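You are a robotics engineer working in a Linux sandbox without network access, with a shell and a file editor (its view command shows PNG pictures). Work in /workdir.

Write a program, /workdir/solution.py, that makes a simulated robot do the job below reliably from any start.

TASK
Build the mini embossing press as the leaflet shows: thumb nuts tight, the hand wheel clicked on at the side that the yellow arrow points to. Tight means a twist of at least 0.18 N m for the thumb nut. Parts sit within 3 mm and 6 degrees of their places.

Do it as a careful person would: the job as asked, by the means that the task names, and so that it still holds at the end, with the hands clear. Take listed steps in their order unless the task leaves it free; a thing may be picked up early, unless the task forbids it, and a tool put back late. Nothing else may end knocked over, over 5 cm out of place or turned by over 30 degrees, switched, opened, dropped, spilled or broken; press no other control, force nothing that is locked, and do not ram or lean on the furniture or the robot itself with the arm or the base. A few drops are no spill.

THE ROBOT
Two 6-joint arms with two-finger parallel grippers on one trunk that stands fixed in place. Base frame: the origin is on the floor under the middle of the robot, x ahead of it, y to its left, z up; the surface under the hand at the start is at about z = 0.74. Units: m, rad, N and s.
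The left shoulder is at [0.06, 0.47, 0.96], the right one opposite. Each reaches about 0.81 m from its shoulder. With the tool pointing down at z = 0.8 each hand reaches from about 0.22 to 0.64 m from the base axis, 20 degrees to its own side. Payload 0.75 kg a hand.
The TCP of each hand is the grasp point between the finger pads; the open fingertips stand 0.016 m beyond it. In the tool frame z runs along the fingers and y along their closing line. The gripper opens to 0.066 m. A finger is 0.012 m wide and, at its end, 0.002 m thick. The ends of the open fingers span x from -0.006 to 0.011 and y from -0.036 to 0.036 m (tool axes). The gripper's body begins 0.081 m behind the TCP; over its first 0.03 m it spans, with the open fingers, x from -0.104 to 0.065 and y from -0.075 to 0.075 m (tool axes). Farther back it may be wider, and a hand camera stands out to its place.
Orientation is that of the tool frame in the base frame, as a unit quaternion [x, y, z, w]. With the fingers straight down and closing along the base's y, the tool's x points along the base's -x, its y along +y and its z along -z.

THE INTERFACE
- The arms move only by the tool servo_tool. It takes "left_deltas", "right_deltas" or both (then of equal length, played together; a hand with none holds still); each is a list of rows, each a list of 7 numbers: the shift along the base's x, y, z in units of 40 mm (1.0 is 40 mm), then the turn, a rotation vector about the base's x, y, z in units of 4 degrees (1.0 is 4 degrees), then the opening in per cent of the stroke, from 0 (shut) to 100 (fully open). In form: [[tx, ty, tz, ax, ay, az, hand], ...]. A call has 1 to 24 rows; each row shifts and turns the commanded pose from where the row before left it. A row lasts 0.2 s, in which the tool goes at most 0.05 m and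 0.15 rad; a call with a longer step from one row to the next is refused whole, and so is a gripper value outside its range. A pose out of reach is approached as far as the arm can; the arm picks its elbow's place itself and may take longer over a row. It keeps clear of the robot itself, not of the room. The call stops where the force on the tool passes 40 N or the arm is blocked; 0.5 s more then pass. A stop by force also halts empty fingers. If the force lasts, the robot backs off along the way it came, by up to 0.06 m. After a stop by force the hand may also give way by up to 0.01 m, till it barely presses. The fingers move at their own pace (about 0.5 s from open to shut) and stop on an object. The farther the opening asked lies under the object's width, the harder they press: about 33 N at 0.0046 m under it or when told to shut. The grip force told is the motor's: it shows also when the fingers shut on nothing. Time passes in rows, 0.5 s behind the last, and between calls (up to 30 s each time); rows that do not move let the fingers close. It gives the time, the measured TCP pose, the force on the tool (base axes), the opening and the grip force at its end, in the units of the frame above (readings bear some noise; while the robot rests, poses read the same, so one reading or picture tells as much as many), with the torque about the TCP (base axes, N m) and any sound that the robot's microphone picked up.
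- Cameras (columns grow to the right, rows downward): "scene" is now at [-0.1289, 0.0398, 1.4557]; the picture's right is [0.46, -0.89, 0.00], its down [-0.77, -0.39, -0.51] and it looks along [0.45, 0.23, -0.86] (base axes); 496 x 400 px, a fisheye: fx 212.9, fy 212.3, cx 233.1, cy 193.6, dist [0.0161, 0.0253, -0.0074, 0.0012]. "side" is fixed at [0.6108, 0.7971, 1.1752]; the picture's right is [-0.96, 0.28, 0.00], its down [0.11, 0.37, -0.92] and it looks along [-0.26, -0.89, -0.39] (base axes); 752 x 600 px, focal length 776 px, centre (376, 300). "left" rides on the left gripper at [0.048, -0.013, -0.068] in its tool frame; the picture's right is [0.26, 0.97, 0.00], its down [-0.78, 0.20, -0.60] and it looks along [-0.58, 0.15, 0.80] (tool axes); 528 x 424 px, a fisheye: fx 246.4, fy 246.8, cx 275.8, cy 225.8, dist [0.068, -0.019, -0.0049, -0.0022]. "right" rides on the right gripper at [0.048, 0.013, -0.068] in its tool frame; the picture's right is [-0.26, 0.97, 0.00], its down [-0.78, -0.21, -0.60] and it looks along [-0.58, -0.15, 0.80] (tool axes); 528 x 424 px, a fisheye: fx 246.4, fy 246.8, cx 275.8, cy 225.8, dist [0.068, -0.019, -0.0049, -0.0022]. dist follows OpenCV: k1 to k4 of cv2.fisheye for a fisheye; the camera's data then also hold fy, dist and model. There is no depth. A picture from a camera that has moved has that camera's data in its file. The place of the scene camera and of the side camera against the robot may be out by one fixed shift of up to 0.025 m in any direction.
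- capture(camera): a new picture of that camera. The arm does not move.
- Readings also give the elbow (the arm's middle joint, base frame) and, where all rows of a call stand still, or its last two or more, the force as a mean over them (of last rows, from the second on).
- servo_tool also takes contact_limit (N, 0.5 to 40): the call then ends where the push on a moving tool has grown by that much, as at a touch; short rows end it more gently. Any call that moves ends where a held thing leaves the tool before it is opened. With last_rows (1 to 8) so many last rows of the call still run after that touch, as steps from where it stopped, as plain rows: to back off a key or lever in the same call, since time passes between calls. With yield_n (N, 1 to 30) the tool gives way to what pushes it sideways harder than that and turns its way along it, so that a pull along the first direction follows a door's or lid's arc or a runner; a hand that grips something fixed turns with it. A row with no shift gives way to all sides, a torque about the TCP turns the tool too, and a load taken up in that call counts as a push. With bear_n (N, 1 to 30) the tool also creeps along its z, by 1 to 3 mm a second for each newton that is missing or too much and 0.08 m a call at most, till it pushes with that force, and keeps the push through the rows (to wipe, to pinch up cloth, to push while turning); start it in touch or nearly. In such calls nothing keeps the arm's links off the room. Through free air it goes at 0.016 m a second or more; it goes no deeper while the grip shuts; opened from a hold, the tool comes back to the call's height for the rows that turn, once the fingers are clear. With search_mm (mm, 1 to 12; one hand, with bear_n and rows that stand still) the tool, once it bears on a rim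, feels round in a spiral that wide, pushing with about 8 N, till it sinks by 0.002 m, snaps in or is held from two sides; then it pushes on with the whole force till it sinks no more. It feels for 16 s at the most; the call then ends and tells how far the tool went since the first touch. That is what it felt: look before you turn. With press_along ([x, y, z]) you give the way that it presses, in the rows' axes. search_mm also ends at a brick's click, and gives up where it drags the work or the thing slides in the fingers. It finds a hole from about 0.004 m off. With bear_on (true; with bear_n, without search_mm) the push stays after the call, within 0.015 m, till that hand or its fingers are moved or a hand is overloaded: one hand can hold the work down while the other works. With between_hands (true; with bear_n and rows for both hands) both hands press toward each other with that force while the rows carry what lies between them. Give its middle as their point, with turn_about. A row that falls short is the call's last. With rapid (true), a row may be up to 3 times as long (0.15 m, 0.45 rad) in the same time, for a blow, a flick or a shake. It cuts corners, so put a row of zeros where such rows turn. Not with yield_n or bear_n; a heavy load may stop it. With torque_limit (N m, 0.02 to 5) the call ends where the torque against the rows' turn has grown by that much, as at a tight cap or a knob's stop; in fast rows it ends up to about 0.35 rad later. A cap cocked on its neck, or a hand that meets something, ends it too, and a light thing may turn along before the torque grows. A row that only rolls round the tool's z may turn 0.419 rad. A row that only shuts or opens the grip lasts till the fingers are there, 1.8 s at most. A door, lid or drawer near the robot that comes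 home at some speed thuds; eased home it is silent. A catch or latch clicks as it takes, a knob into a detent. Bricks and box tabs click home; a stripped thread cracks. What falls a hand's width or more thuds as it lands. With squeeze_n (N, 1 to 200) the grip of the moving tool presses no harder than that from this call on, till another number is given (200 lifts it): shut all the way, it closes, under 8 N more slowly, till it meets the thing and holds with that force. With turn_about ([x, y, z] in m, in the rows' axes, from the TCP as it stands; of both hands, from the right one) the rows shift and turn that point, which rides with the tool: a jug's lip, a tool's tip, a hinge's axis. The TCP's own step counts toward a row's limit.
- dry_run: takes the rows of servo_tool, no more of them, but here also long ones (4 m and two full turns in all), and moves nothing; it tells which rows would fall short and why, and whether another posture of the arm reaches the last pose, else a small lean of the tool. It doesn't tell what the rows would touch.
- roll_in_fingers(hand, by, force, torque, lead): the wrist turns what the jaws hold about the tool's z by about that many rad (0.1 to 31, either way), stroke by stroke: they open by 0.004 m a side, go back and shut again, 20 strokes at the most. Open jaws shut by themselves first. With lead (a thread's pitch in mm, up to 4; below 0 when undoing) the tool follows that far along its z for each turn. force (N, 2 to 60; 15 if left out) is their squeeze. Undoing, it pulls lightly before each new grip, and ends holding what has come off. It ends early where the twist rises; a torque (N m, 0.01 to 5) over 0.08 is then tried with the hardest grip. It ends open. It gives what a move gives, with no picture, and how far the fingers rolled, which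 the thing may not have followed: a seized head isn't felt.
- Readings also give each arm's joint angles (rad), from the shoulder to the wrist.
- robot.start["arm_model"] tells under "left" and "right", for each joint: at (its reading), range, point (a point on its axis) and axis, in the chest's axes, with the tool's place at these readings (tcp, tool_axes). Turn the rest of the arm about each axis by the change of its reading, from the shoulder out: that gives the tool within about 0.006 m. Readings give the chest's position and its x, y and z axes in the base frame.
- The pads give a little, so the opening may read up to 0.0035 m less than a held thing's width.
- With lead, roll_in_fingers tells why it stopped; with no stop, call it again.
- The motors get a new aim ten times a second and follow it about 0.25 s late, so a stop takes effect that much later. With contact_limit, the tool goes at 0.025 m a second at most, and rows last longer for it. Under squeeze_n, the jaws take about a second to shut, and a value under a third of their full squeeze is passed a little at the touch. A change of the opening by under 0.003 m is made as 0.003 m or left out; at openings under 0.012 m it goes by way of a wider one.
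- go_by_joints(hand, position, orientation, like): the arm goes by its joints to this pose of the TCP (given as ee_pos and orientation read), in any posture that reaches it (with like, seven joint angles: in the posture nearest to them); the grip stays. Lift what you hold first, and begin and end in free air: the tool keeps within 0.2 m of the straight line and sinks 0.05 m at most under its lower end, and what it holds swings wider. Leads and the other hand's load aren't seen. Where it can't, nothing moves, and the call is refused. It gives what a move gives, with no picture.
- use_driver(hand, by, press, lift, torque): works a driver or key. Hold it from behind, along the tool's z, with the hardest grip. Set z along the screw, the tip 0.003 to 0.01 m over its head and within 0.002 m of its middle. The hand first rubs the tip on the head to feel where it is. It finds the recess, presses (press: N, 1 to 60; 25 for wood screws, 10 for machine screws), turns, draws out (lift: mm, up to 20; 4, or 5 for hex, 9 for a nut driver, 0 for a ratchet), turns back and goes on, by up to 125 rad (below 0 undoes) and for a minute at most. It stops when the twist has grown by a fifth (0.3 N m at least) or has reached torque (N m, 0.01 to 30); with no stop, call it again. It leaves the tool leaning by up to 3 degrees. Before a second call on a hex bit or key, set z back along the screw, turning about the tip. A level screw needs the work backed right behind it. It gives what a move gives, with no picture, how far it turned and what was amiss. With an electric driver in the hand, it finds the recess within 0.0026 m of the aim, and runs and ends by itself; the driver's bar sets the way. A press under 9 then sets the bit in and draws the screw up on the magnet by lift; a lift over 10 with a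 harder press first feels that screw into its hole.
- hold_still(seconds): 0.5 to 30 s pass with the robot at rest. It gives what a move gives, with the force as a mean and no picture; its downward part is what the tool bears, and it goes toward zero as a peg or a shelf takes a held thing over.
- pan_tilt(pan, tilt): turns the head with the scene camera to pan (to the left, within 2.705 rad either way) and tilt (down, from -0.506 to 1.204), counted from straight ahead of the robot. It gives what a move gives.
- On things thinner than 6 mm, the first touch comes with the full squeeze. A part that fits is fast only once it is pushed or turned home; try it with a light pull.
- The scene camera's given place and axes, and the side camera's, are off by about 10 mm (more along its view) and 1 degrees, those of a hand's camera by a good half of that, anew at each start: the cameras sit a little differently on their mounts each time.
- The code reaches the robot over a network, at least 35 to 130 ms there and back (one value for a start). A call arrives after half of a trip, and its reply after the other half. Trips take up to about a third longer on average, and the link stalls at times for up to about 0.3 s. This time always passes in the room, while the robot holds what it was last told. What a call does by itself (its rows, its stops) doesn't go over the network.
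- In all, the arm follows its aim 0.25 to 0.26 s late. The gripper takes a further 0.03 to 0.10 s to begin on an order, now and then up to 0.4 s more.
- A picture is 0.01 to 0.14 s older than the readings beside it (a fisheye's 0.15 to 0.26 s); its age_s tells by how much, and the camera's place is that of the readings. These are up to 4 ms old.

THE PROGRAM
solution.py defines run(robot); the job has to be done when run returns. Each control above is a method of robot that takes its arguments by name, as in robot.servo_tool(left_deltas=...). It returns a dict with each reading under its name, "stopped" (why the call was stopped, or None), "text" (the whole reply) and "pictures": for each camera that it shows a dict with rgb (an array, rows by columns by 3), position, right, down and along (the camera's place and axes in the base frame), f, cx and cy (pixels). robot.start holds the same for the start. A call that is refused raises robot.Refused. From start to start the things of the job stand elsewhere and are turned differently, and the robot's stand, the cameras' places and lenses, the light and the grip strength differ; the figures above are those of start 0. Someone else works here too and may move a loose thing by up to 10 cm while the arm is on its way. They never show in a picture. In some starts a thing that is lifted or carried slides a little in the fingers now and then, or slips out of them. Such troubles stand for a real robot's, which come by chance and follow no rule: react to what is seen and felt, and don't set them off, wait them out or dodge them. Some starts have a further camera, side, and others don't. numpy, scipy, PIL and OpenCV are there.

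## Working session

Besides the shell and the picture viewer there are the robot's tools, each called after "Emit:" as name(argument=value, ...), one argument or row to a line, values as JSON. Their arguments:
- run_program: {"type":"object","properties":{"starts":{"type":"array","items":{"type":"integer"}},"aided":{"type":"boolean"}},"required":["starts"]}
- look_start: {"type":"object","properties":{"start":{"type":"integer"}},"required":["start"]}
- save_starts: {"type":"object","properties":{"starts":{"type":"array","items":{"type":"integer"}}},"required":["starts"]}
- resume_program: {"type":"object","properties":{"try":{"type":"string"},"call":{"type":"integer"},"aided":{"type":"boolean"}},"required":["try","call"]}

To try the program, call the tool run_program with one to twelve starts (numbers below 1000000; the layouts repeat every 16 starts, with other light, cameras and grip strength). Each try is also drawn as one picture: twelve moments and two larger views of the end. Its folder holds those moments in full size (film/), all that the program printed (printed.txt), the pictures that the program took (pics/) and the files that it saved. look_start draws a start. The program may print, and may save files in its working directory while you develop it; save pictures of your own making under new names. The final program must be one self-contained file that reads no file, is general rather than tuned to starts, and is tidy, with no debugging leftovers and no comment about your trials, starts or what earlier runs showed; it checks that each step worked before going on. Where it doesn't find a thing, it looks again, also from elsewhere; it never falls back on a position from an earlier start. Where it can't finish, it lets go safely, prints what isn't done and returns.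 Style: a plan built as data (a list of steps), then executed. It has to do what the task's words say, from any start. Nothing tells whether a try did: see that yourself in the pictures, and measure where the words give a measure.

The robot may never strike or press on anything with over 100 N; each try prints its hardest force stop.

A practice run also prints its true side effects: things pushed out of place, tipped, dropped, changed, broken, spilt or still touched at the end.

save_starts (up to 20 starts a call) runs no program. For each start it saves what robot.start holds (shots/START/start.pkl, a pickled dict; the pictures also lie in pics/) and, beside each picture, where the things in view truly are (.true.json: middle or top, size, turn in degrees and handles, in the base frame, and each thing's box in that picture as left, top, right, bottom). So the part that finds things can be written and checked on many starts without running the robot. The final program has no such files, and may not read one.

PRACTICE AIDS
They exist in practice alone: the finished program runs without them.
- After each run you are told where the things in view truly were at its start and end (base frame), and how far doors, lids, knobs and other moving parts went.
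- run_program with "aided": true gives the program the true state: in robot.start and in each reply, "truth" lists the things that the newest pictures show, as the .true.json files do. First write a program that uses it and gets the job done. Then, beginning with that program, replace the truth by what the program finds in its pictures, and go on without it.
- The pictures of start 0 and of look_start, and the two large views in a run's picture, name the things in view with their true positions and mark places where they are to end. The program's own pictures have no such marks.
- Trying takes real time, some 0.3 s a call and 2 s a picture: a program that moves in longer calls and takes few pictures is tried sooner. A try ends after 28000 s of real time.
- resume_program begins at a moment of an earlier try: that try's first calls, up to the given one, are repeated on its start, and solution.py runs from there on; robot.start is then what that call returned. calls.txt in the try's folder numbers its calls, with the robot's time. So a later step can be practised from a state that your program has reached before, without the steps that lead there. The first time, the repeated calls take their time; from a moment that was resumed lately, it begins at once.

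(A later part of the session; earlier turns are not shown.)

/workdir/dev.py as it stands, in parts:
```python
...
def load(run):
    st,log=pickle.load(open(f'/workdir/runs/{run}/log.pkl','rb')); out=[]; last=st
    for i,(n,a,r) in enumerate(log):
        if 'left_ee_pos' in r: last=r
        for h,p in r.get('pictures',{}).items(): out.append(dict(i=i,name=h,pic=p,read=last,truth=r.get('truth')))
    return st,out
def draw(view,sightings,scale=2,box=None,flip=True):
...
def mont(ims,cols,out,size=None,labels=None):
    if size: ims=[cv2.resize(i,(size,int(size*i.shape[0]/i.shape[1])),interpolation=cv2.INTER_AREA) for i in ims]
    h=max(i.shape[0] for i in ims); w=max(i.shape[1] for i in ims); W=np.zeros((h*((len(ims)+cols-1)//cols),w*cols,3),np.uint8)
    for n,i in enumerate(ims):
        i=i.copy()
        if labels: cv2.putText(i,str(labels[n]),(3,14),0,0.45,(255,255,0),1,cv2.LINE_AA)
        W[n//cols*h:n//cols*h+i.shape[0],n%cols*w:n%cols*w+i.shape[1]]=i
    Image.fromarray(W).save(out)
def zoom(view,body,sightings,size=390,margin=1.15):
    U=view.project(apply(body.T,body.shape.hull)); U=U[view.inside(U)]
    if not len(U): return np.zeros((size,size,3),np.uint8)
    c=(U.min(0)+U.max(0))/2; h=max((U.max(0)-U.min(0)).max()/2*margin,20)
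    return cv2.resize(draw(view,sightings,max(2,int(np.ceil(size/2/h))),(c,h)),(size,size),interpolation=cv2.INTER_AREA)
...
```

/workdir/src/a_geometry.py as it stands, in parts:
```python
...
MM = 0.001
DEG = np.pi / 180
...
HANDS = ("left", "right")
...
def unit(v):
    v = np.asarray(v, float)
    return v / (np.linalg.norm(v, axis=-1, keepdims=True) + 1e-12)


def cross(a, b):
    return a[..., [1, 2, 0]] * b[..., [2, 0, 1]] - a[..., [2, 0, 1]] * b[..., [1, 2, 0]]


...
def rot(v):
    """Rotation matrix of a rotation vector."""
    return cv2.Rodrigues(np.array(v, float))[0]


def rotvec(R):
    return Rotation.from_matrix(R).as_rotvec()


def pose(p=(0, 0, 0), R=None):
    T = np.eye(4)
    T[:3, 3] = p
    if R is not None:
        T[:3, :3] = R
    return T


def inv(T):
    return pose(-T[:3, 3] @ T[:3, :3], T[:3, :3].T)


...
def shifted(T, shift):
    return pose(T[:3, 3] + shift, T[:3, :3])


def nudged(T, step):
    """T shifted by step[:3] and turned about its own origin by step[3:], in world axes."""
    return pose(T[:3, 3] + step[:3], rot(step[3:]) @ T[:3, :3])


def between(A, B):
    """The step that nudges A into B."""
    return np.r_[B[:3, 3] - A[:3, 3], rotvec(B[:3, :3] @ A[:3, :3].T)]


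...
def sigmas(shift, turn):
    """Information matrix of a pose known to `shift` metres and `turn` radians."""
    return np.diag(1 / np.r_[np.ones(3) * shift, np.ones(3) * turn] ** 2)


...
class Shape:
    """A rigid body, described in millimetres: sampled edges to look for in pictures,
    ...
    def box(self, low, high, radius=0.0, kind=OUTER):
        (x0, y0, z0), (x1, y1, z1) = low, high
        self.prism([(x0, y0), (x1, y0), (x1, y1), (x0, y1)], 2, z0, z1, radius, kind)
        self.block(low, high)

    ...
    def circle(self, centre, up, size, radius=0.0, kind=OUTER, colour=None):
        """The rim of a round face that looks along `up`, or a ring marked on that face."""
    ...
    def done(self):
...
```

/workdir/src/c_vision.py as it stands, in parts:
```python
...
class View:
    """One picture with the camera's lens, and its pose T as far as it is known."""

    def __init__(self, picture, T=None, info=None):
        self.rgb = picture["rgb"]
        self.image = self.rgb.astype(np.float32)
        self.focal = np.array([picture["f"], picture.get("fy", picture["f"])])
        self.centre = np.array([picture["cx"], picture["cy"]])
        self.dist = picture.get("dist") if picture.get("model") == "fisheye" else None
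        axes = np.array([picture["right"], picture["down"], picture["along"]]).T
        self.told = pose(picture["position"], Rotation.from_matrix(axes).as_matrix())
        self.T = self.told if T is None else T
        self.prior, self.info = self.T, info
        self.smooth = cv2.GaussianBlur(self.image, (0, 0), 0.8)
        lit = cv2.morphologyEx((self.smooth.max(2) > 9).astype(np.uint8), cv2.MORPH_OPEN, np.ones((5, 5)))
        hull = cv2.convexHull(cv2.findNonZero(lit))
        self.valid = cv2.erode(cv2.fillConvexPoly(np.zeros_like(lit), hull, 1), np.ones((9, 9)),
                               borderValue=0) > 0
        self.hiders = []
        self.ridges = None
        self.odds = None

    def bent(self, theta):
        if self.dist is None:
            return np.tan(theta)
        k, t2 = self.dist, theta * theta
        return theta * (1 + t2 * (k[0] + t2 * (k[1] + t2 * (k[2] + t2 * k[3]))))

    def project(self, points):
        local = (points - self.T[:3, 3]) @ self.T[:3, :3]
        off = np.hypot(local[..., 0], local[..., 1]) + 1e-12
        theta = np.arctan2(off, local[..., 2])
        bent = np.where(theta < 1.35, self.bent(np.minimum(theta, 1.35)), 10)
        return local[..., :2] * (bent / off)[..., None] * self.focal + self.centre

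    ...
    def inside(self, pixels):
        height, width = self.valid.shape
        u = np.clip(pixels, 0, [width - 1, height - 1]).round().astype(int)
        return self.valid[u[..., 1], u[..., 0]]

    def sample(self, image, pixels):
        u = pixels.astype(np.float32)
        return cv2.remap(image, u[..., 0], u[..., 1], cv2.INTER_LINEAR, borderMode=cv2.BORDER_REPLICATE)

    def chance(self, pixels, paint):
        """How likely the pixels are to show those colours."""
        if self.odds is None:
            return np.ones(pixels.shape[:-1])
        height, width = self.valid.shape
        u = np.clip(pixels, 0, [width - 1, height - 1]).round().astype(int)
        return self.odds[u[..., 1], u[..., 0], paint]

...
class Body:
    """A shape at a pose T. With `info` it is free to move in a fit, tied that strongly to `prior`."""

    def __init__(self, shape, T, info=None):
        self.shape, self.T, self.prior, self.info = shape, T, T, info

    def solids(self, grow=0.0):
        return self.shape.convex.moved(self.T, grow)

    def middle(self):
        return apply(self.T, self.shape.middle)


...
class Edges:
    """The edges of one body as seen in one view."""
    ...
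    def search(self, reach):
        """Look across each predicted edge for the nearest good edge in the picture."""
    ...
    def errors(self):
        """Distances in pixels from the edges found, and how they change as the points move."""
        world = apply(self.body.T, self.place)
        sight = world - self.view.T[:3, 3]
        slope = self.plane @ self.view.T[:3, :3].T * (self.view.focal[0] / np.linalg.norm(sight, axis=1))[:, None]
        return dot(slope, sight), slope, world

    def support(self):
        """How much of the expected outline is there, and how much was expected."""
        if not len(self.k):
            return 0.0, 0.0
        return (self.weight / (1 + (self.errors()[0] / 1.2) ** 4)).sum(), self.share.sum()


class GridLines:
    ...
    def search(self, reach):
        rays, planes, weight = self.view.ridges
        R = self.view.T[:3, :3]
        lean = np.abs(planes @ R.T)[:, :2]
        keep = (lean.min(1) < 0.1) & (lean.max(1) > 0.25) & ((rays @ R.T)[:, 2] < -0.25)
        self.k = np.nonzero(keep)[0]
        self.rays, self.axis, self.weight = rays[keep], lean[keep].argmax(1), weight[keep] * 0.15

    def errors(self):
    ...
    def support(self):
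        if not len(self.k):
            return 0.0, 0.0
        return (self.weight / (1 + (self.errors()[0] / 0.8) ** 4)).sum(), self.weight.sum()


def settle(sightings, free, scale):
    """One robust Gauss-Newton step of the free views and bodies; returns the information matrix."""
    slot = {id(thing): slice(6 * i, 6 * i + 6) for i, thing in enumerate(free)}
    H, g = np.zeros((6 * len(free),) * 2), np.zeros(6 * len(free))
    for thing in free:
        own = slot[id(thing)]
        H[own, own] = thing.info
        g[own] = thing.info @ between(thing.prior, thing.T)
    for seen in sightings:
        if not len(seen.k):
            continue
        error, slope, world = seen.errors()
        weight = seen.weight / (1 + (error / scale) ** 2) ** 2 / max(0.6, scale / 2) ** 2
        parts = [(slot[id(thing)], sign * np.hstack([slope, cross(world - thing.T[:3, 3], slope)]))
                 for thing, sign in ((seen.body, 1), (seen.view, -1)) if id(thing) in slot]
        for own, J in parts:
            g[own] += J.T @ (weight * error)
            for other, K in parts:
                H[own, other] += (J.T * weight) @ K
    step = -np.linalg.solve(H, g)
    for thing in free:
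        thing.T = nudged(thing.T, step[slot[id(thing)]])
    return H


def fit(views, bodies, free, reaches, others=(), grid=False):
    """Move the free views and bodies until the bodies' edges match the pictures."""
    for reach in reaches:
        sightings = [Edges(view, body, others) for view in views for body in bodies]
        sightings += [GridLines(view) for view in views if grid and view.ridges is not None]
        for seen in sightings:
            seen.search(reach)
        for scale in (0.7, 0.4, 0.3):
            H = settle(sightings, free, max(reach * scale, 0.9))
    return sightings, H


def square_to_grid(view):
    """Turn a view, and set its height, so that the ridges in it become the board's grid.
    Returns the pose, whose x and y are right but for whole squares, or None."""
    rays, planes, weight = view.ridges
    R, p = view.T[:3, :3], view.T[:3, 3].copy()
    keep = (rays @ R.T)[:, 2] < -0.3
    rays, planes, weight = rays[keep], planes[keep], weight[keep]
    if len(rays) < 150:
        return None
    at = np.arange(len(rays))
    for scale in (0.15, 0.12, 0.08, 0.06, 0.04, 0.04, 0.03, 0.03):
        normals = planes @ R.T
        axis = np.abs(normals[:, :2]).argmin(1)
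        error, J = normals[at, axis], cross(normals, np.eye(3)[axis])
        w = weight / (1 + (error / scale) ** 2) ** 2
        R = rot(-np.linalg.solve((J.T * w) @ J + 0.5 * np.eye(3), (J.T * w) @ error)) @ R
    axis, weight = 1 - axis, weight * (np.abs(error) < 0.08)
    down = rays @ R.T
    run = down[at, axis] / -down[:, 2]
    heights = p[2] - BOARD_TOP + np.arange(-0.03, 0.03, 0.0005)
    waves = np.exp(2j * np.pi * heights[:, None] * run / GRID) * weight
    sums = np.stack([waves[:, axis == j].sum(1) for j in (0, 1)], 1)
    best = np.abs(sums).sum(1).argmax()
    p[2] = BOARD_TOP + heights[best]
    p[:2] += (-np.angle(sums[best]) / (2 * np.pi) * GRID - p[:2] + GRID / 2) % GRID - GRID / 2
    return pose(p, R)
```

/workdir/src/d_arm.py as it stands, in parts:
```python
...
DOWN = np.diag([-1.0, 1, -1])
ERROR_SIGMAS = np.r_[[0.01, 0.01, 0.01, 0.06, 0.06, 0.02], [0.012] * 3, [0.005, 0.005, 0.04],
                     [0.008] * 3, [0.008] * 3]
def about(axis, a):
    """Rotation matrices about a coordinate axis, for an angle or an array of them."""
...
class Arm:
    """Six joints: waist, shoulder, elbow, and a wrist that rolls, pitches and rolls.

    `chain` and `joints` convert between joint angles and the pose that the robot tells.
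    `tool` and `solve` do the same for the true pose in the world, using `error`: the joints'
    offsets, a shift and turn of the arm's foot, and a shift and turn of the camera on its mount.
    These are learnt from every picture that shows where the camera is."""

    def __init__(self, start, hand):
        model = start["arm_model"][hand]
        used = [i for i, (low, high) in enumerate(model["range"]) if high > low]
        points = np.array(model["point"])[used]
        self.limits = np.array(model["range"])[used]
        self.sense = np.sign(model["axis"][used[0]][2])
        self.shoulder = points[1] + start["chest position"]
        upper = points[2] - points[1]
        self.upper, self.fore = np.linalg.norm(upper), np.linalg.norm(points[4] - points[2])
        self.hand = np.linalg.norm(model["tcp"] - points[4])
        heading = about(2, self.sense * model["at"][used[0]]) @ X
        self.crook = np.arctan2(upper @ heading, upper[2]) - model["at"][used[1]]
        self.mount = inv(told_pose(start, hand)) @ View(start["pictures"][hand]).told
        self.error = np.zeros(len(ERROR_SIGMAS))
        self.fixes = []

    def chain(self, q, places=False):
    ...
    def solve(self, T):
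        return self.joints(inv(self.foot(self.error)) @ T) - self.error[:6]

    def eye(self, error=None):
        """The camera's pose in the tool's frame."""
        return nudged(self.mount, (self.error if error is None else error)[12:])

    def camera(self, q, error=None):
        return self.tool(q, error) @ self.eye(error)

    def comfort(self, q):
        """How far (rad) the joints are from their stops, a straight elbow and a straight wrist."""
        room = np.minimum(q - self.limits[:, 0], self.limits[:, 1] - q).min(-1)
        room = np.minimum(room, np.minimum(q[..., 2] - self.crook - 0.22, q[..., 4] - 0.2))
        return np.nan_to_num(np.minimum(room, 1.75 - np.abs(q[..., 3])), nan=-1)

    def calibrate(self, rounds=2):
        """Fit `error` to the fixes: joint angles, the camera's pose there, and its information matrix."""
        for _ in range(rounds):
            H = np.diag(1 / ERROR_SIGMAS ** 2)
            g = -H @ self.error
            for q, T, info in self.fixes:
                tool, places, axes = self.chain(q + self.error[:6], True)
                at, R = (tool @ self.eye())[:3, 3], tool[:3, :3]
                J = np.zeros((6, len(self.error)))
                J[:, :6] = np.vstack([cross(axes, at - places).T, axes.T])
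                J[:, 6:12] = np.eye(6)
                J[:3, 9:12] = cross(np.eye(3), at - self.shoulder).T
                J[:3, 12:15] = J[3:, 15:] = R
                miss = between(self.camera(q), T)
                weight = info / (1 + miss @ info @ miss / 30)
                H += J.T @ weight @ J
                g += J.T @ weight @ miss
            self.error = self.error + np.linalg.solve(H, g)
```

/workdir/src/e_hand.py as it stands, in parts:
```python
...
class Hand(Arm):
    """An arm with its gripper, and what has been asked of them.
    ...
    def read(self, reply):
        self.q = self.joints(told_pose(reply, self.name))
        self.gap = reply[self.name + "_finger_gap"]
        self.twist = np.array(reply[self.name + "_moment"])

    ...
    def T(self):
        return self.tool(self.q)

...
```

```bash
cd /workdir; cp src/c_vision.py old_c_vision.py; cp src/d_arm.py old_d_arm.py; python3 - <<'E'
p='/workdir/src/c_vision.py'; s=open(p).read()
# views tied to arms; generic free things
s=s.replace('''    def __init__(self, picture, T=None, info=None):
        self.rgb''','''    size = 6

    def __init__(self, picture, arm=None):
        self.rgb''')
s=s.replace('''        self.told = pose(picture["position"], Rotation.from_matrix(axes).as_matrix())
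        self.T = self.told if T is None else T
        self.prior, self.info = self.T, info
''','''        self.T = pose(picture["position"], Rotation.from_matrix(axes).as_matrix())
        self.arm, self.info = arm, sigmas(0.25 * MM, 0.1 * DEG)
        if arm:
            self.q, self.gap = arm.q, arm.gap
            self.T = arm.camera(self.q)
''')
s=s.replace('''    def bent(self, theta):''','''    def tie(self):
        """How far the view is from where its arm's readings put it."""
        return between(self.arm.camera(self.q), self.T), [(self, np.eye(6)), (self.arm, -self.arm.sway(self.q))]

    def move(self, step):
        self.T = nudged(self.T, step)

    def bent(self, theta):''')
s=s.replace('''    def __init__(self, shape, T, info=None):
        self.shape, self.T, self.prior, self.info = shape, T, T, info
''','''    size = 6

    def __init__(self, kind, T, info=None):
        self.kind, self.shape, self.T, self.prior, self.info = kind, SHAPES[kind], T, T, info

    def tie(self):
        return between(self.prior, self.T), [(self, np.eye(6))]

    def move(self, step):
        self.T = nudged(self.T, step)
''')
a=s.index("def settle("); b=s.index("def fit(")
s=s[:a]+'''def settle(sightings, free, scale):
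    """One robust Gauss-Newton step of the free views, bodies and arms; returns the information matrix."""
    ends = np.cumsum([thing.size for thing in free])
    slot = {thing: slice(end - thing.size, end) for thing, end in zip(free, ends)}
    H, g = np.zeros((ends[-1],) * 2), np.zeros(ends[-1])

    def add(error, weighted, parts):
        parts = [(slot[thing], J) for thing, J in parts if thing in slot]
        for own, J in parts:
            left = weighted(J.T)
            g[own] += left @ error
            for other, K in parts:
                H[own, other] += left @ K

    for thing in free:
        error, parts = thing.tie()
        add(error, lambda Jt: Jt @ thing.info, parts)
    for seen in sightings:
        if len(seen.k):
            error, slope, world = seen.errors()
            weight = seen.weight / (1 + (error / scale) ** 2) ** 2 / max(0.6, scale / 2) ** 2
            add(error, lambda Jt: Jt * weight,
                [(thing, sign * np.hstack([slope, cross(world - thing.T[:3, 3], slope)]))
                 for thing, sign in ((seen.body, 1), (seen.view, -1)) if thing in slot])
    step = -np.linalg.solve(H, g)
    for thing in free:
        thing.move(step[slot[thing]])
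    return H


'''+s[b:]
s=s[:s.index("\n\ndef square_to_grid")]
open(p,'w').write(s)
p='/workdir/src/d_arm.py'; s=open(p).read()
s=s[:s.index("    def calibrate(")]+'''    def sway(self, q):
        """How the camera's pose changes with `error`."""
        tool, places, axes = self.chain(q + self.error[:6], True)
        at = (tool @ self.eye())[:3, 3]
        J = np.zeros((6, self.size))
        J[:, :6] = np.vstack([cross(axes, at - places).T, axes.T])
        J[:, 6:12] = np.eye(6)
        J[:3, 9:12] = cross(np.eye(3), at - self.shoulder).T
        J[:3, 12:15] = J[3:, 15:] = tool[:3, :3]
        return J

    def tie(self):
        return self.error, [(self, np.eye(self.size))]

    def move(self, step):
        self.error = self.error + step
'''
s=s.replace('''    These are learnt from every picture that shows where the camera is."""
''','''    These are learnt from the pictures of the survey."""

    size = len(ERROR_SIGMAS)
    info = np.diag(1 / ERROR_SIGMAS ** 2)
''').replace(".told\n",".T\n").replace("        self.fixes = []\n","").replace("np.zeros(len(ERROR_SIGMAS))","np.zeros(self.size)")
s=s.replace("[0.012] * 3, [0.005, 0.005, 0.04]","[0.025, 0.025, 0.012], [0.005, 0.005, 0.08]").replace("self.crook - 0.22","self.crook - 0.35")
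open(p,'w').write(s)
E
cat >> dev.py <<'E'
STARTS=(0,2,3,4,5,6,7,8,11,13,14,15)
def survey(s):
    st,P=load(f'009_start{s}'); H={h:Hand(st,h) for h in HANDS}; V=[]
    for p in P:
        h=H[p['name']]; h.read(p['read']); V.append(View(p['pic'],h))
    return st,H,V
E
cat > t12.py <<'E'
exec(open('dev.py').read())
def rule(v):
    s=v.smooth+8; r=np.log(s[...,0]/s[...,1])
    o=np.ones(s.shape[:2]+(len(COLOURS),),np.float32); o[...,0]=1/(1+np.exp((r+0.2)*15)); v.odds=o
xs,ys=np.arange(0.2,0.72,0.004),np.arange(-0.4,0.4,0.004)
G=np.stack(np.meshgrid(xs,ys,[0.765],indexing='ij'),-1)[:,:,0]
def score(ss):
    a=np.sum([s.support() for s in ss],0); return a[0]/(a[1]+1e-9),a[0]
for s in map(int,sys.argv[1:]):
    st,H,V=survey(s); t=time.time(); out=[]
    tb=[t for t in st['truth'] if t['name']=='press base'][0]['centre']
    for v in V:
        rule(v); U=v.project(G); m=v.chance(U,0)*v.inside(U)
        m=cv2.GaussianBlur(m.astype(np.float32),(0,0),10); i=np.unravel_index(m.argmax(),m.shape)
        if m.max()<0.6: out.append('-'); continue
        best=(0,0,None)
        for yaw in np.arange(0,180,22.5):
            b=Body('base',pose(G[i],about(2,yaw*DEG)),np.diag(1/np.array([.05,.05,.015,.06,.06,.5])**2))
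            ss,_=fit([v],[b],[b],(30,20,12,7,4,2)); sc=score(ss)
            if sc[1]>best[1]: best=(*sc,b)
        b=best[2]; out.append(f"{best[0]:.2f}/{best[1]:.0f}:{((b.T[:3,3]-[*tb[:2],.765])*1000).round().astype(int)}{np.degrees(np.arctan2(b.T[1,0],b.T[0,0])):.0f}")
    print(s,round(time.time()-t,1)); print('  L',*out[::2]); print('  R',*out[1::2])
E
python3 t12.py 0 2 5 11 15
```

```text
0 1.2
  L - - 0.29/81:[ 39 132  37]86 - - 0.84/236:[13  1 -6]-0 - -
  R - - - 0.42/77:[78 30 12]-4 - 0.84/227:[  9 -15  -3]-4 - -
2 2.4
  L 0.44/59:[15 57 32]134 - 0.35/62:[ 34 133  15]-3 0.46/103:[24 88 32]41 0.31/74:[28 31 30]-1 0.43/117:[-21  58  31]94 - -
  R - - 0.51/77:[25  6 -6]151 0.32/44:[141 280  13]143 0.47/128:[-5  1  7]-0 0.42/70:[101 164  29]33 - 0.93/227:[-12 -11   5]-2
5 1.9
  L - - 0.62/113:[ 7  7 17]-2 0.28/83:[59 65 14]94 0.88/229:[ 1 -2  3]2 0.90/250:[ 2  3 -1]2 0.30/90:[-41  39  31]80 0.77/181:[-1  6 -7]2
  R - - - - - 0.37/99:[-25 -69   5]-0 - -
11 2.0
  L - - - - - 0.32/91:[ 64 127  16]65 0.65/134:[-5  3 -9]3 0.42/115:[-29   1  -2]36
  R 0.26/66:[-38   8  -1]7 - - - - 0.91/315:[6 2 2]0 0.67/197:[-4  7 -3]0 0.88/263:[ 8 -3  1]0
15 2.5
  L - - - 0.32/67:[43 97 46]2 - 0.30/77:[ 48 134  36]22 0.42/83:[-54   5  14]111 0.38/99:[-37  -8   6]88
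  R - - 0.35/66:[35 -6 34]6 0.36/60:[ 52 236  -4]90 0.32/66:[ 44  24 -36]89 0.80/268:[-4 17 14]0 0.52/146:[-6 16  8]0 0.93/263:[ 0 22 10]0
```

```bash
cd /workdir; cat >> dev.py <<'E'
NAMES={'side frame':'frame','bearing block':'block','feed bed':'bed','rubber roller':'rubber','steel roller':'steel','top bridge':'bridge','thumb nut':'nut','hand wheel':'wheel','grey project board':'board','press base':'base'}
def score(ss):
    a=np.sum([s.support() for s in ss]+[(0,0)],0); return a[0]/(a[1]+1e-9),a[0]
def gripper(T,gap,name):
    M=np.diag([1.,-1,1,1]); f=pose(Y*gap/2)
    return [Body('finger',T@f),Body('finger',T@M@f),Body('palm',T if name=='left' else T@M)]
def hide(v,grow=1*MM):
    v.hiders=[b.solids(grow) for b in gripper(v.arm.tool(v.q),v.gap,v.arm.name)[:2]]
E
cat > t13.py <<'E'
exec(open('dev.py').read())
def rule(v):
    s=v.smooth+8; r=np.log(s[...,0]/s[...,1])
    o=np.ones(s.shape[:2]+(len(COLOURS),),np.float32); o[...,0]=1/(1+np.exp((r+0.2)*15)); v.odds=o
def regive(V):
    for v in V: v.T=v.arm.camera(v.q); hide(v)
for s in map(int,sys.argv[1:]):
    st,H,V=survey(s); t0=time.time(); TR=[(NAMES[t['name']],t) for t in st['truth']]
    c=[t for k,t in TR if k=='board'][0]['centre']
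    board=Body('board',pose([*c[:2],.749])); base=Body('base',pose([c[0]+.035,c[1],.765]))
    fixed=[board,base]+[Body('frame',pose([c[0]+.085,c[1]+y,.749])) for y in (.125,.183)]
    good=[]
    for v in V:
        rule(v); hide(v,4*MM); best=(0,0)
        for dx,dy in itertools.product((-.02,0,.02),repeat=2):
            b=Body('base',shifted(base.T,[dx,dy,0]),np.diag(1/np.array([.03,.03,.015,.05,.05,.05])**2))
            ss,_=fit([v],[b],[b],(20,12,7,4,2)); sc=score(ss)
            if sc[1]>best[1]: best=(*sc,b)
        if best[0]>0.7 and best[1]>100: v.T=base.T@inv(best[2].T)@v.T; good.append(v)
    for h in H.values():
        g=[v for v in good if v.arm is h]; keep=[v.T for v in g]
        for _ in range(3):
            for v in g: v.info=sigmas(5*MM,2*DEG)
            if g: fit(g,fixed[1:],g+[h],(4,),fixed)
    for v in V: v.info=sigmas(1*MM,.3*DEG)
    for reach in (12,10,8,6,4,3,2):
        regive(V)
        if reach<=4:
            for v in V: v.info=sigmas(.25*MM,.1*DEG)
        ss,_=fit(V,fixed,V+list(H.values()),(reach,),fixed)
    print(s,[v.arm.name[0] for v in good],np.round(score(ss),2),round(time.time()-t0,1),np.round([score([e for e in ss if e.view is v])[0] for v in V],1))
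    regive(V); parts=[]
    for k,t in TR:
        if k in('board','base','frame'): continue
        yaws=[0] if k in('rubber','steel','wheel') else [t['yaw']+90]
        Rs=[np.eye(3)]
        if t['tilt']>3:
            Rs=[rot(unit([np.cos(a),np.sin(a),0])*t['tilt']*DEG)@about(2,y*DEG) for a in np.arange(0,360,30)*DEG for y in np.arange(0,180,30)]
        else: Rs=[about(2,yaws[0]*DEG)]
        if k in('rubber','steel','wheel'): Rs=[np.eye(3)]
        best=(0,-1)
        near=sorted(V,key=lambda v:-Edges(v,Body(k,pose(t['centre']))).k.size/np.linalg.norm(v.T[:3,3]-t['centre']))[:5]
        for R in Rs:
            b=Body(k,pose(t['centre']-R@SHAPES[k].middle,R),sigmas(3*MM,.3))
            ss,_=fit(near,[b],[b],(6,3,2),fixed); sc=score(ss)
            if sc[0]>best[0]: best=(*sc,b)
        parts.append(best[2])
    allb=fixed+parts
    for b in allb[1:]: b.prior=b.T; b.info=sigmas(2*MM,.1)
    ss,_=fit(V,allb,V+list(H.values())+allb[1:],(3,2,2),allb); regive(V)
    print('   ',*[f"{b.kind}:{score([e for e in ss if e.body is b])[0]:.2f}" for b in allb])
    pickle.dump(([h.error for h in H.values()],[(b.kind,b.T) for b in allb]),open(f'cal/{s}.pkl','wb'))
E
mkdir -p cal; export OMP_NUM_THREADS=1 OPENBLAS_NUM_THREADS=1; (python3 t13.py 0 2 3 4 5 6 > o1.txt 2>&1 & python3 t13.py 7 8 11 13 14 15 > o2.txt 2>&1; wait); cat o1.txt o2.txt
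```

```text
0 ['l', 'l', 'r'] [   0.86 3518.41] 3.0 [0.9 0.9 0.8 0.8 0.9 0.7 0.8 0.9 0.8 0.8 0.9 0.9 0.9 0.9 0.8 0.8]
    board:0.95 base:0.91 frame:0.82 frame:0.83 block:0.86 bed:0.91 block:0.89 bed:0.87 rubber:0.87 steel:0.80 bridge:0.68 nut:0.82 nut:0.83 nut:0.77 nut:0.81 wheel:0.93
2 ['r', 'r', 'l', 'r', 'r', 'r', 'r'] [   0.9  3934.08] 3.2 [0.8 0.9 0.9 0.9 0.9 0.9 0.8 0.9 0.9 0.9 1.  0.9 0.9 0.9 0.8 0.9]
    board:0.91 base:0.93 frame:0.89 frame:0.91 block:0.85 bed:0.79 block:0.92 bed:0.89 rubber:0.88 steel:0.85 bridge:0.89 nut:0.75 nut:0.84 nut:0.85 nut:0.84 wheel:0.94
3 ['r', 'r', 'r'] [   0.66 2351.97] 2.8 [0.6 0.9 0.6 0.9 0.4 1.  0.2 1.  0.3 1.  0.4 0.9 0.5 0.9 0.4 0.9]
    board:0.75 base:0.73 frame:0.49 frame:0.50 block:0.61 bed:0.56 block:0.56 bed:0.83 rubber:0.63 steel:0.69 bridge:0.68 nut:0.63 nut:0.64 nut:0.80 nut:0.78 wheel:0.87
4 ['l', 'r'] [   0.86 3434.68] 2.8 [0.9 0.9 0.9 0.8 0.9 0.7 0.9 0.9 0.8 0.9 0.9 0.9 0.9 0.8 0.8 0.8]
    board:0.94 base:0.88 frame:0.80 frame:0.88 block:0.84 bed:0.83 block:0.87 bed:0.89 rubber:0.85 steel:0.74 bridge:0.54 nut:0.86 nut:0.82 nut:0.72 nut:0.87 wheel:0.94
5 ['l', 'l', 'l', 'r', 'l', 'l', 'l'] [   0.84 3761.13] 3.2 [0.9 0.7 0.9 0.9 0.9 0.9 0.9 0.8 0.8 0.9 0.8 0.9 0.9 0.9 0.7 0.7]
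    board:0.88 base:0.87 frame:0.82 frame:0.78 block:0.81 bed:0.83 block:0.82 bed:0.82 rubber:0.82 steel:0.76 bridge:0.68 nut:0.90 nut:0.93 nut:0.78 nut:0.84 wheel:0.90
6 ['l', 'l', 'r'] [   0.86 3728.11] 3.6 [0.9 0.8 0.9 0.8 0.9 0.7 0.9 0.9 0.8 0.9 0.9 0.9 0.9 0.9 0.8 0.9]
    board:0.95 base:0.89 frame:0.80 frame:0.86 block:0.78 bed:0.88 block:0.84 bed:0.94 rubber:0.85 steel:0.75 bridge:0.70 nut:0.82 nut:0.87 nut:0.77 nut:0.84 wheel:0.94
7 ['l', 'l', 'r'] [   0.87 3442.26] 2.9 [0.9 0.9 0.9 0.8 0.9 0.8 0.9 0.7 0.8 0.9 0.9 0.9 0.9 0.9 0.8 0.8]
    board:0.94 base:0.89 frame:0.81 frame:0.86 block:0.87 bed:0.84 block:0.85 bed:0.91 rubber:0.88 steel:0.81 bridge:0.76 nut:0.85 nut:0.86 nut:0.76 nut:0.81 wheel:0.95
8 ['l', 'r', 'l', 'l', 'r'] [   0.92 3339.6 ] 2.8 [0.9 0.9 1.  0.9 1.  0.9 1.  0.9 0.9 0.9 0.9 0.9 0.9 0.9 0.9 0.9]
    board:0.99 base:0.91 frame:0.93 frame:0.92 block:0.85 bed:0.91 block:0.90 bed:0.92 rubber:0.92 steel:0.82 bridge:0.90 nut:0.84 nut:0.85 nut:0.80 nut:0.87 wheel:0.95
11 ['r', 'l', 'r', 'l', 'r'] [   0.89 3329.36] 3.1 [0.9 0.9 0.8 0.9 0.9 0.9 0.7 1.  0.9 1.  0.9 0.9 0.9 0.9 0.8 0.9]
    board:0.97 base:0.90 frame:0.90 frame:0.92 block:0.92 bed:0.91 block:0.88 bed:0.91 rubber:0.92 steel:0.81 bridge:0.90 nut:0.81 nut:0.90 nut:0.87 nut:0.83 wheel:0.93
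13 ['l', 'r', 'r', 'r'] [   0.88 3738.63] 3.3 [0.8 0.9 0.9 0.8 0.9 0.9 0.9 0.9 0.9 0.9 0.9 0.9 0.9 0.9 0.9 0.8]
    board:0.94 base:0.88 frame:0.92 frame:0.90 block:0.88 bed:0.90 block:0.89 bed:0.91 rubber:0.88 steel:0.82 bridge:0.86 nut:0.82 nut:0.86 nut:0.83 nut:0.82 wheel:0.93
14 ['l', 'l', 'l', 'l'] [   0.86 3868.1 ] 3.1 [0.9 0.7 0.9 0.8 0.9 0.6 0.9 0.7 0.9 0.8 0.8 0.8 0.9 0.8 0.8 0.8]
    board:0.91 base:0.90 frame:0.84 frame:0.86 block:0.88 bed:0.88 block:0.83 bed:0.91 rubber:0.88 steel:0.69 bridge:0.68 nut:0.83 nut:0.81 nut:0.73 nut:0.80 wheel:0.91
15 ['r', 'r', 'r', 'r', 'l', 'r', 'r'] [   0.88 3761.46] 3.6 [0.9 0.9 1.  0.8 0.8 0.9 0.8 0.9 0.8 0.9 0.9 0.9 0.9 0.9 0.9 0.9]
    board:0.94 base:0.88 frame:0.88 frame:0.87 block:0.91 bed:0.84 block:0.89 bed:0.94 rubber:0.88 steel:0.78 bridge:0.55 nut:0.90 nut:0.82 nut:0.84 nut:0.83 wheel:0.92
```

```bash
cd /workdir; cat >> dev.py <<'E'
def calibrated(s):
    st,H,V=survey(s); E,B=pickle.load(open(f'/workdir/cal/{s}.pkl','rb'))
    for h,e in zip(H.values(),E): h.error=e
    for v in V: v.T=v.arm.camera(v.q); hide(v)
    return st,H,V,[Body(k,T,sigmas(2*MM,.1)) for k,T in B]
def bestviews(V,b,B,n): return sorted(V,key=lambda v:-Edges(v,b,B).k.size/np.linalg.norm(v.T[:3,3]-b.middle())**2)[:n]
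E
cat > t14.py <<'E'
exec(open('dev.py').read())
ims=[];lab=[]
for s in (0,4,5,15,11,8):
    st,H,V,B=calibrated(s); b=[b for b in B if b.kind=='bridge'][0]
    for v in bestviews(V,b,B,2):
        e=Edges(v,b,B); e.search(2); ims.append(zoom(v,b,[e],390,1.3)); lab.append(s)
mont(ims,4,'v/a.png',labels=lab)
E
python3 t14.py
```

```text
(no output)
```

View /workdir/v/a.png

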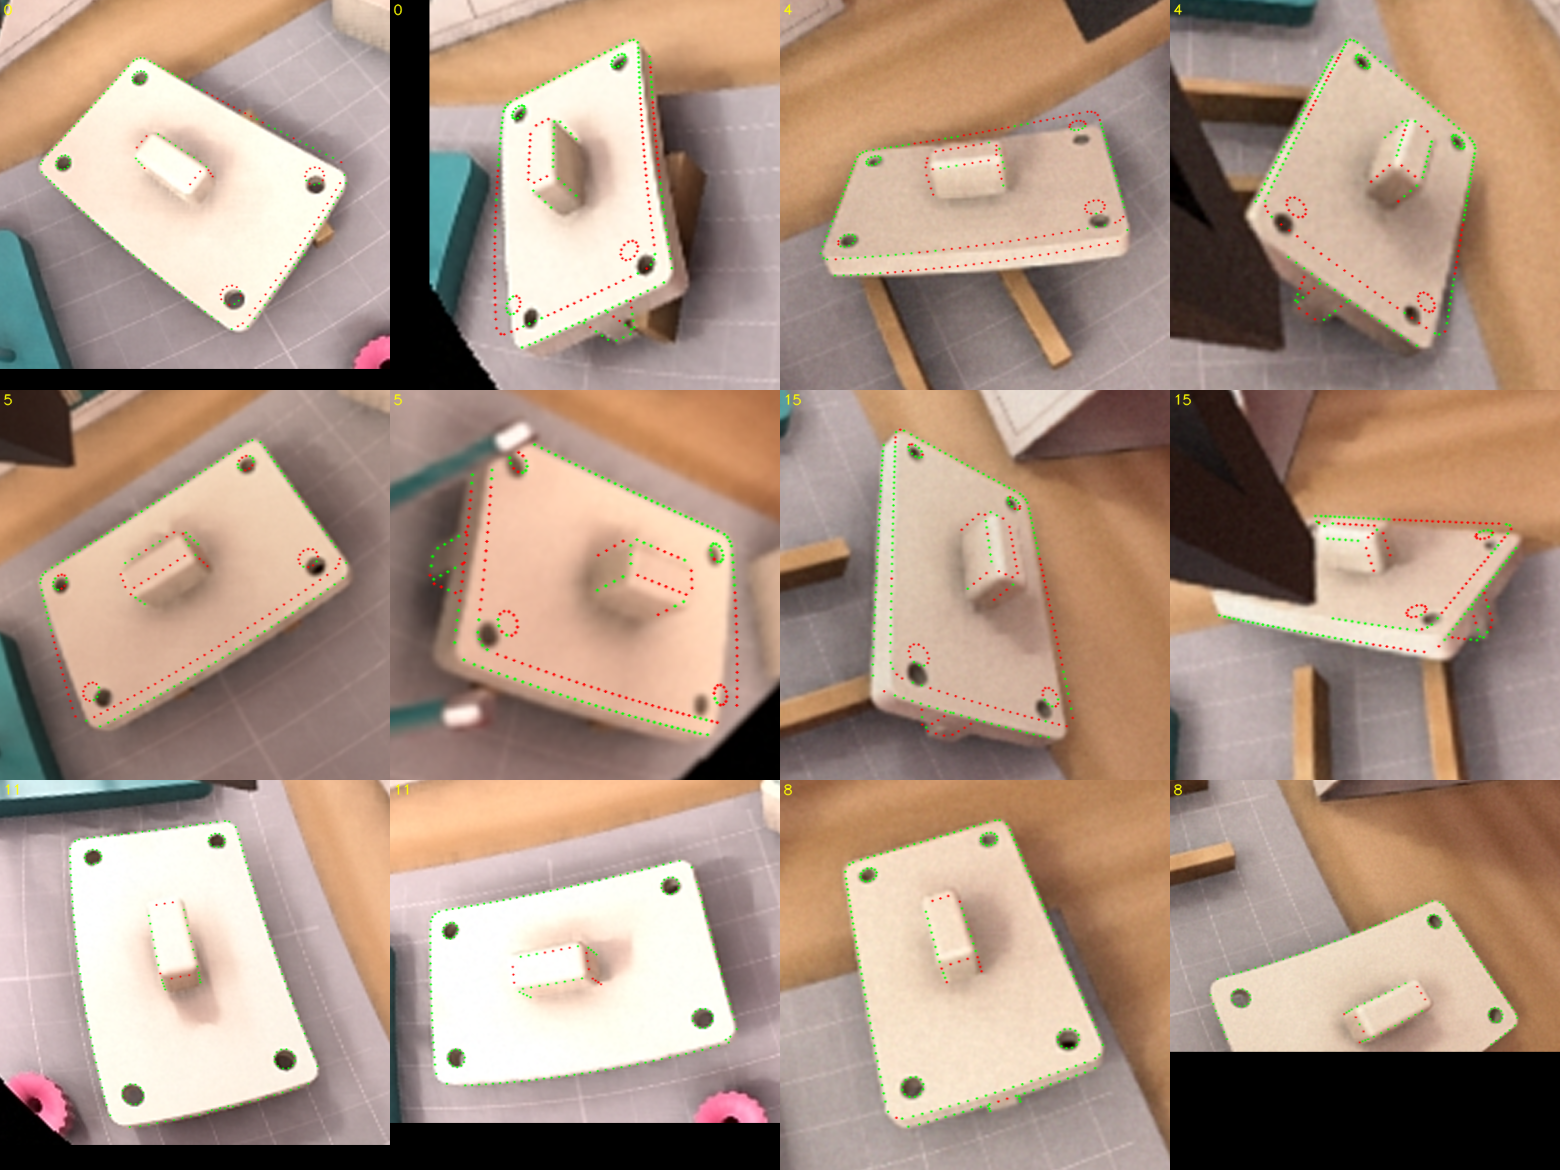

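```bash
cd /workdir; cat > t15.py <<'E'
exec(open('dev.py').read())
def ortho(V,B,c,half,z,res=0.0004):
    xs=np.arange(half,-half,-res); G=np.stack(np.meshgrid(c[0]+xs,c[1]+xs,[z],indexing='ij'),-1)[:,:,0]; S=[]
    for v in V:
        U=v.project(G); ok=v.inside(U)&(np.linalg.norm(G-v.T[:3,3],axis=-1)<0.36)
        im=v.sample(v.image,U); ok&=im.max(-1)>55; im[~ok]=np.nan; S.append(im)
    im=np.nan_to_num(np.nanmedian(S,0)).astype(np.uint8).copy()
    for k in range(-int(half*100),int(half*100)+1):
        p=int((half-k*.01)/res)
        for j in range(-int(half*100),int(half*100)+1): cv2.circle(im,(p,int((half-j*.01)/res)),2 if k==0 or j==0 else 1,(0,0,255),-1)
    return im
import warnings; warnings.simplefilter('ignore')
st,H,V,B=calibrated(8); c=B[0].T[:3,3]; ims=[]
for off,zs in (((.085,-.16),(.766,)),((-.101,.195),(.757,)),((-.101,-.185),(.757,)),((-.025,-.265),(.755,))):
    for z in zs: ims.append(ortho(V,B,c+[*off,0],.07,z))
for off,zs in (((.085,-.16),(.770,)),((-.101,.195),(.761,)),((-.101,-.185),(.753,)),((-.025,-.265),(.759,))):
    for z in zs: ims.append(ortho(V,B,c+[*off,0],.07,z))
mont(ims,4,'v/a.png')
for s in STARTS:
    E,Bs=pickle.load(open(f'cal/{s}.pkl','rb')); print(s,[(k,((T[:3,3]-Bs[0][1][:3,3])*1000).round(1).tolist()) for k,T in Bs if k in('base','rubber','steel','wheel')])
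E
python3 t15.py; python3 -c "
import json;print([ (t['name'],t['centre'],t['size'],t['yaw']) for s in (0,5,8,11) for t in json.load(open(f'/workdir/shots/{s}/pics/000_scene.true.json')) if 'leaf' in t['name'] or 'board' in t['name']])"
```

```text
0 [('base', [34.6, -0.3, 16.5]), ('rubber', [-102.0, 194.9, 15.4]), ('steel', [-101.9, -185.6, 15.2]), ('wheel', [-25.7, -255.6, 26.1])]
2 [('base', [34.4, -0.6, 16.9]), ('rubber', [-102.4, 194.7, 15.7]), ('steel', [-101.4, -186.2, 15.6]), ('wheel', [-25.2, -255.7, 26.3])]
3 [('base', [35.1, 0.3, 16.1]), ('rubber', [-102.1, 195.9, 15.5]), ('steel', [-101.5, -185.4, 15.0]), ('wheel', [-25.2, -255.5, 25.6])]
4 [('base', [34.9, -0.2, 16.4]), ('rubber', [-101.8, 195.1, 15.3]), ('steel', [-101.7, -185.6, 15.1]), ('wheel', [-25.4, -255.6, 26.2])]
5 [('base', [33.8, -0.1, 16.5]), ('rubber', [-102.2, 195.3, 14.3]), ('steel', [-102.8, -186.0, 14.2]), ('wheel', [-26.8, -255.8, 25.9])]
6 [('base', [34.9, -0.6, 16.1]), ('rubber', [-101.8, 194.8, 15.0]), ('steel', [-101.8, -186.0, 14.6]), ('wheel', [-25.3, -256.2, 25.3])]
7 [('base', [34.7, -0.4, 16.6]), ('rubber', [-101.9, 194.8, 15.4]), ('steel', [-101.8, -185.8, 14.9]), ('wheel', [-25.6, -255.7, 26.1])]
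8 [('base', [35.2, 0.0, 16.7]), ('rubber', [-101.1, 195.1, 16.2]), ('steel', [-100.9, -185.4, 16.3]), ('wheel', [-24.9, -255.5, 26.1])]
11 [('base', [35.2, 0.2, 16.8]), ('rubber', [-101.1, 195.4, 15.8]), ('steel', [-101.1, -185.2, 16.4]), ('wheel', [-25.0, -255.4, 26.2])]
13 [('base', [34.6, -0.4, 16.4]), ('rubber', [-101.9, 195.1, 15.1]), ('steel', [-101.9, -186.1, 14.3]), ('wheel', [-25.6, -255.9, 25.4])]
14 [('base', [34.8, -0.1, 16.8]), ('rubber', [-101.5, 195.0, 15.7]), ('steel', [-101.6, -185.1, 15.8]), ('wheel', [-25.4, -255.4, 26.4])]
15 [('base', [34.7, -0.2, 16.4]), ('rubber', [-101.8, 195.2, 14.9]), ('steel', [-101.6, -185.7, 14.7]), ('wheel', [-25.4, -255.8, 25.5])]Traceback (most recent call last):
  File "<string>", line 2, in <module>
    import json;print([ (t['name'],t['centre'],t['size'],t['yaw']) for s in (0,5,8,11) for t in json.load(open(f'/workdir/shots/{s}/pics/000_scene.true.json')) if 'leaf' in t['name'] or 'board' in t['name']])
                                                                                                                                                                             ~^^^^^^^^
TypeError: string indices must be integers, not 'str'
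```

View /workdir/v/a.png

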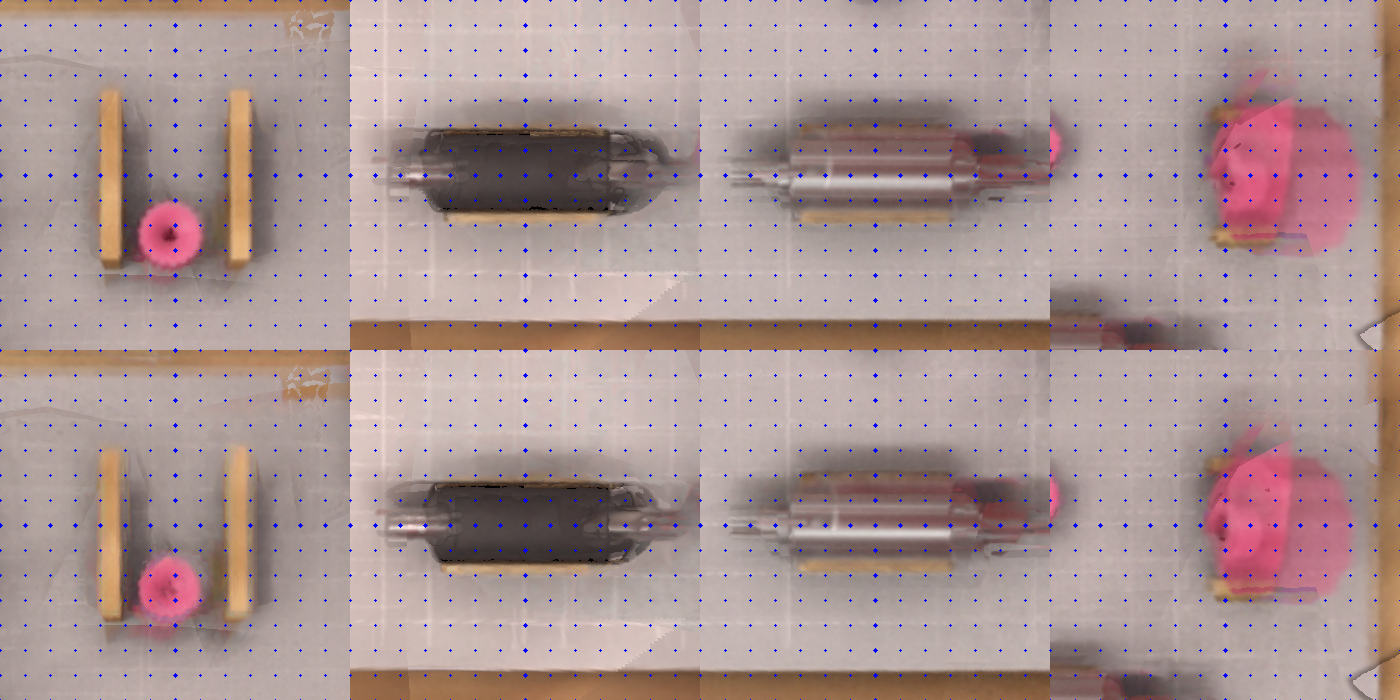

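```bash
cd /workdir; python3 - <<'E'
import json,glob
for s in range(16):
    out={}
    for f in glob.glob(f'/workdir/shots/{s}/pics/*.true.json'):
        j=json.load(open(f)); L=j if isinstance(j,list) else [v for v in j.values() if isinstance(v,list)][0]
        for t in L:
            if 'leaf' in t['name'] or 'board' in t['name'] or 'instr' in t['name']: out[t['name']]=(t['centre'],t['size'],t['yaw'])
    print(s,out)
E
cat > t16.py <<'E'
exec(open('dev.py').read())
# leaflet corners by hand: show it in two starts with a trial model
def leaf(w,h,lean):
    s=Shape('cream',8); s.box((0,-w,0),(1,w,h)); return s.done()
ims=[]
for s in (5,8):
    st,H,V,B=calibrated(s); SHAPES['leaf']=leaf(210,297,0)
    best=(0,0)
    for x in (.22,.235,.25,.265):
      for lean in (20,28,36):
        for y in (-.02,0,.02):
            b=Body('leaf',pose(B[0].T[:3,3]+[x,y,-.009],about(1,lean*DEG)),sigmas(.03,.2))
            vs=[V[i] for i in (6,7,8,9,10,11,14,15)]
            ss,_=fit(vs,[b],[b],(16,10,6,3),B); sc=score(ss)
            if sc[1]>best[1]: best=(*sc,b,ss)
    b=best[2]; print(best[:2],(b.T[:3,3]-B[0].T[:3,3])*1000,rotvec(b.T[:3,:3])/DEG)
    for i in (6,7,10): ims.append(draw(V[i],best[3],1))
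mont(ims,3,'v/a.png')
E
python3 t16.py
```

```text
0 {'grey project board': ([0.45, 0.03, 0.753], [0.66, 0.32, 0.026], -90.0)}
1 {'grey project board': ([0.45, 0.08, 0.753], [0.66, 0.32, 0.026], -90.0)}
2 {'grey project board': ([0.5, -0.07, 0.753], [0.66, 0.32, 0.026], -90.0)}
3 {'grey project board': ([0.45, -0.07, 0.753], [0.66, 0.32, 0.026], -90.0)}
4 {'grey project board': ([0.45, 0.03, 0.753], [0.66, 0.32, 0.026], -90.0)}
5 {'grey project board': ([0.5, 0.08, 0.753], [0.66, 0.32, 0.026], -90.0)}
6 {'grey project board': ([0.45, 0.03, 0.753], [0.66, 0.32, 0.026], -90.0)}
7 {'grey project board': ([0.45, 0.03, 0.753], [0.66, 0.32, 0.026], -90.0)}
8 {'grey project board': ([0.4, -0.07, 0.753], [0.66, 0.32, 0.026], -90.0)}
9 {'grey project board': ([0.45, 0.03, 0.753], [0.66, 0.32, 0.026], -90.0)}
10 {'grey project board': ([0.4, 0.03, 0.753], [0.66, 0.32, 0.026], -90.0)}
11 {'grey project board': ([0.4, -0.12, 0.753], [0.66, 0.32, 0.026], -90.0)}
12 {'grey project board': ([0.45, 0.03, 0.753], [0.66, 0.32, 0.026], -90.0)}
13 {'grey project board': ([0.45, -0.07, 0.753], [0.66, 0.32, 0.026], -90.0)}
14 {'grey project board': ([0.45, 0.08, 0.753], [0.66, 0.32, 0.026], -90.0)}
15 {'grey project board': ([0.45, -0.12, 0.753], [0.66, 0.32, 0.026], -90.0)}
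(np.float64(0.9126137686336071), np.float64(727.9567175409458)) [221.43 -19.21  -2.14] [ 0.95 27.91 -3.26]
(np.float64(0.549265506934217), np.float64(419.9259635695868)) [230.46  37.12 -10.32] [ 1.83 25.89 -8.22]
```

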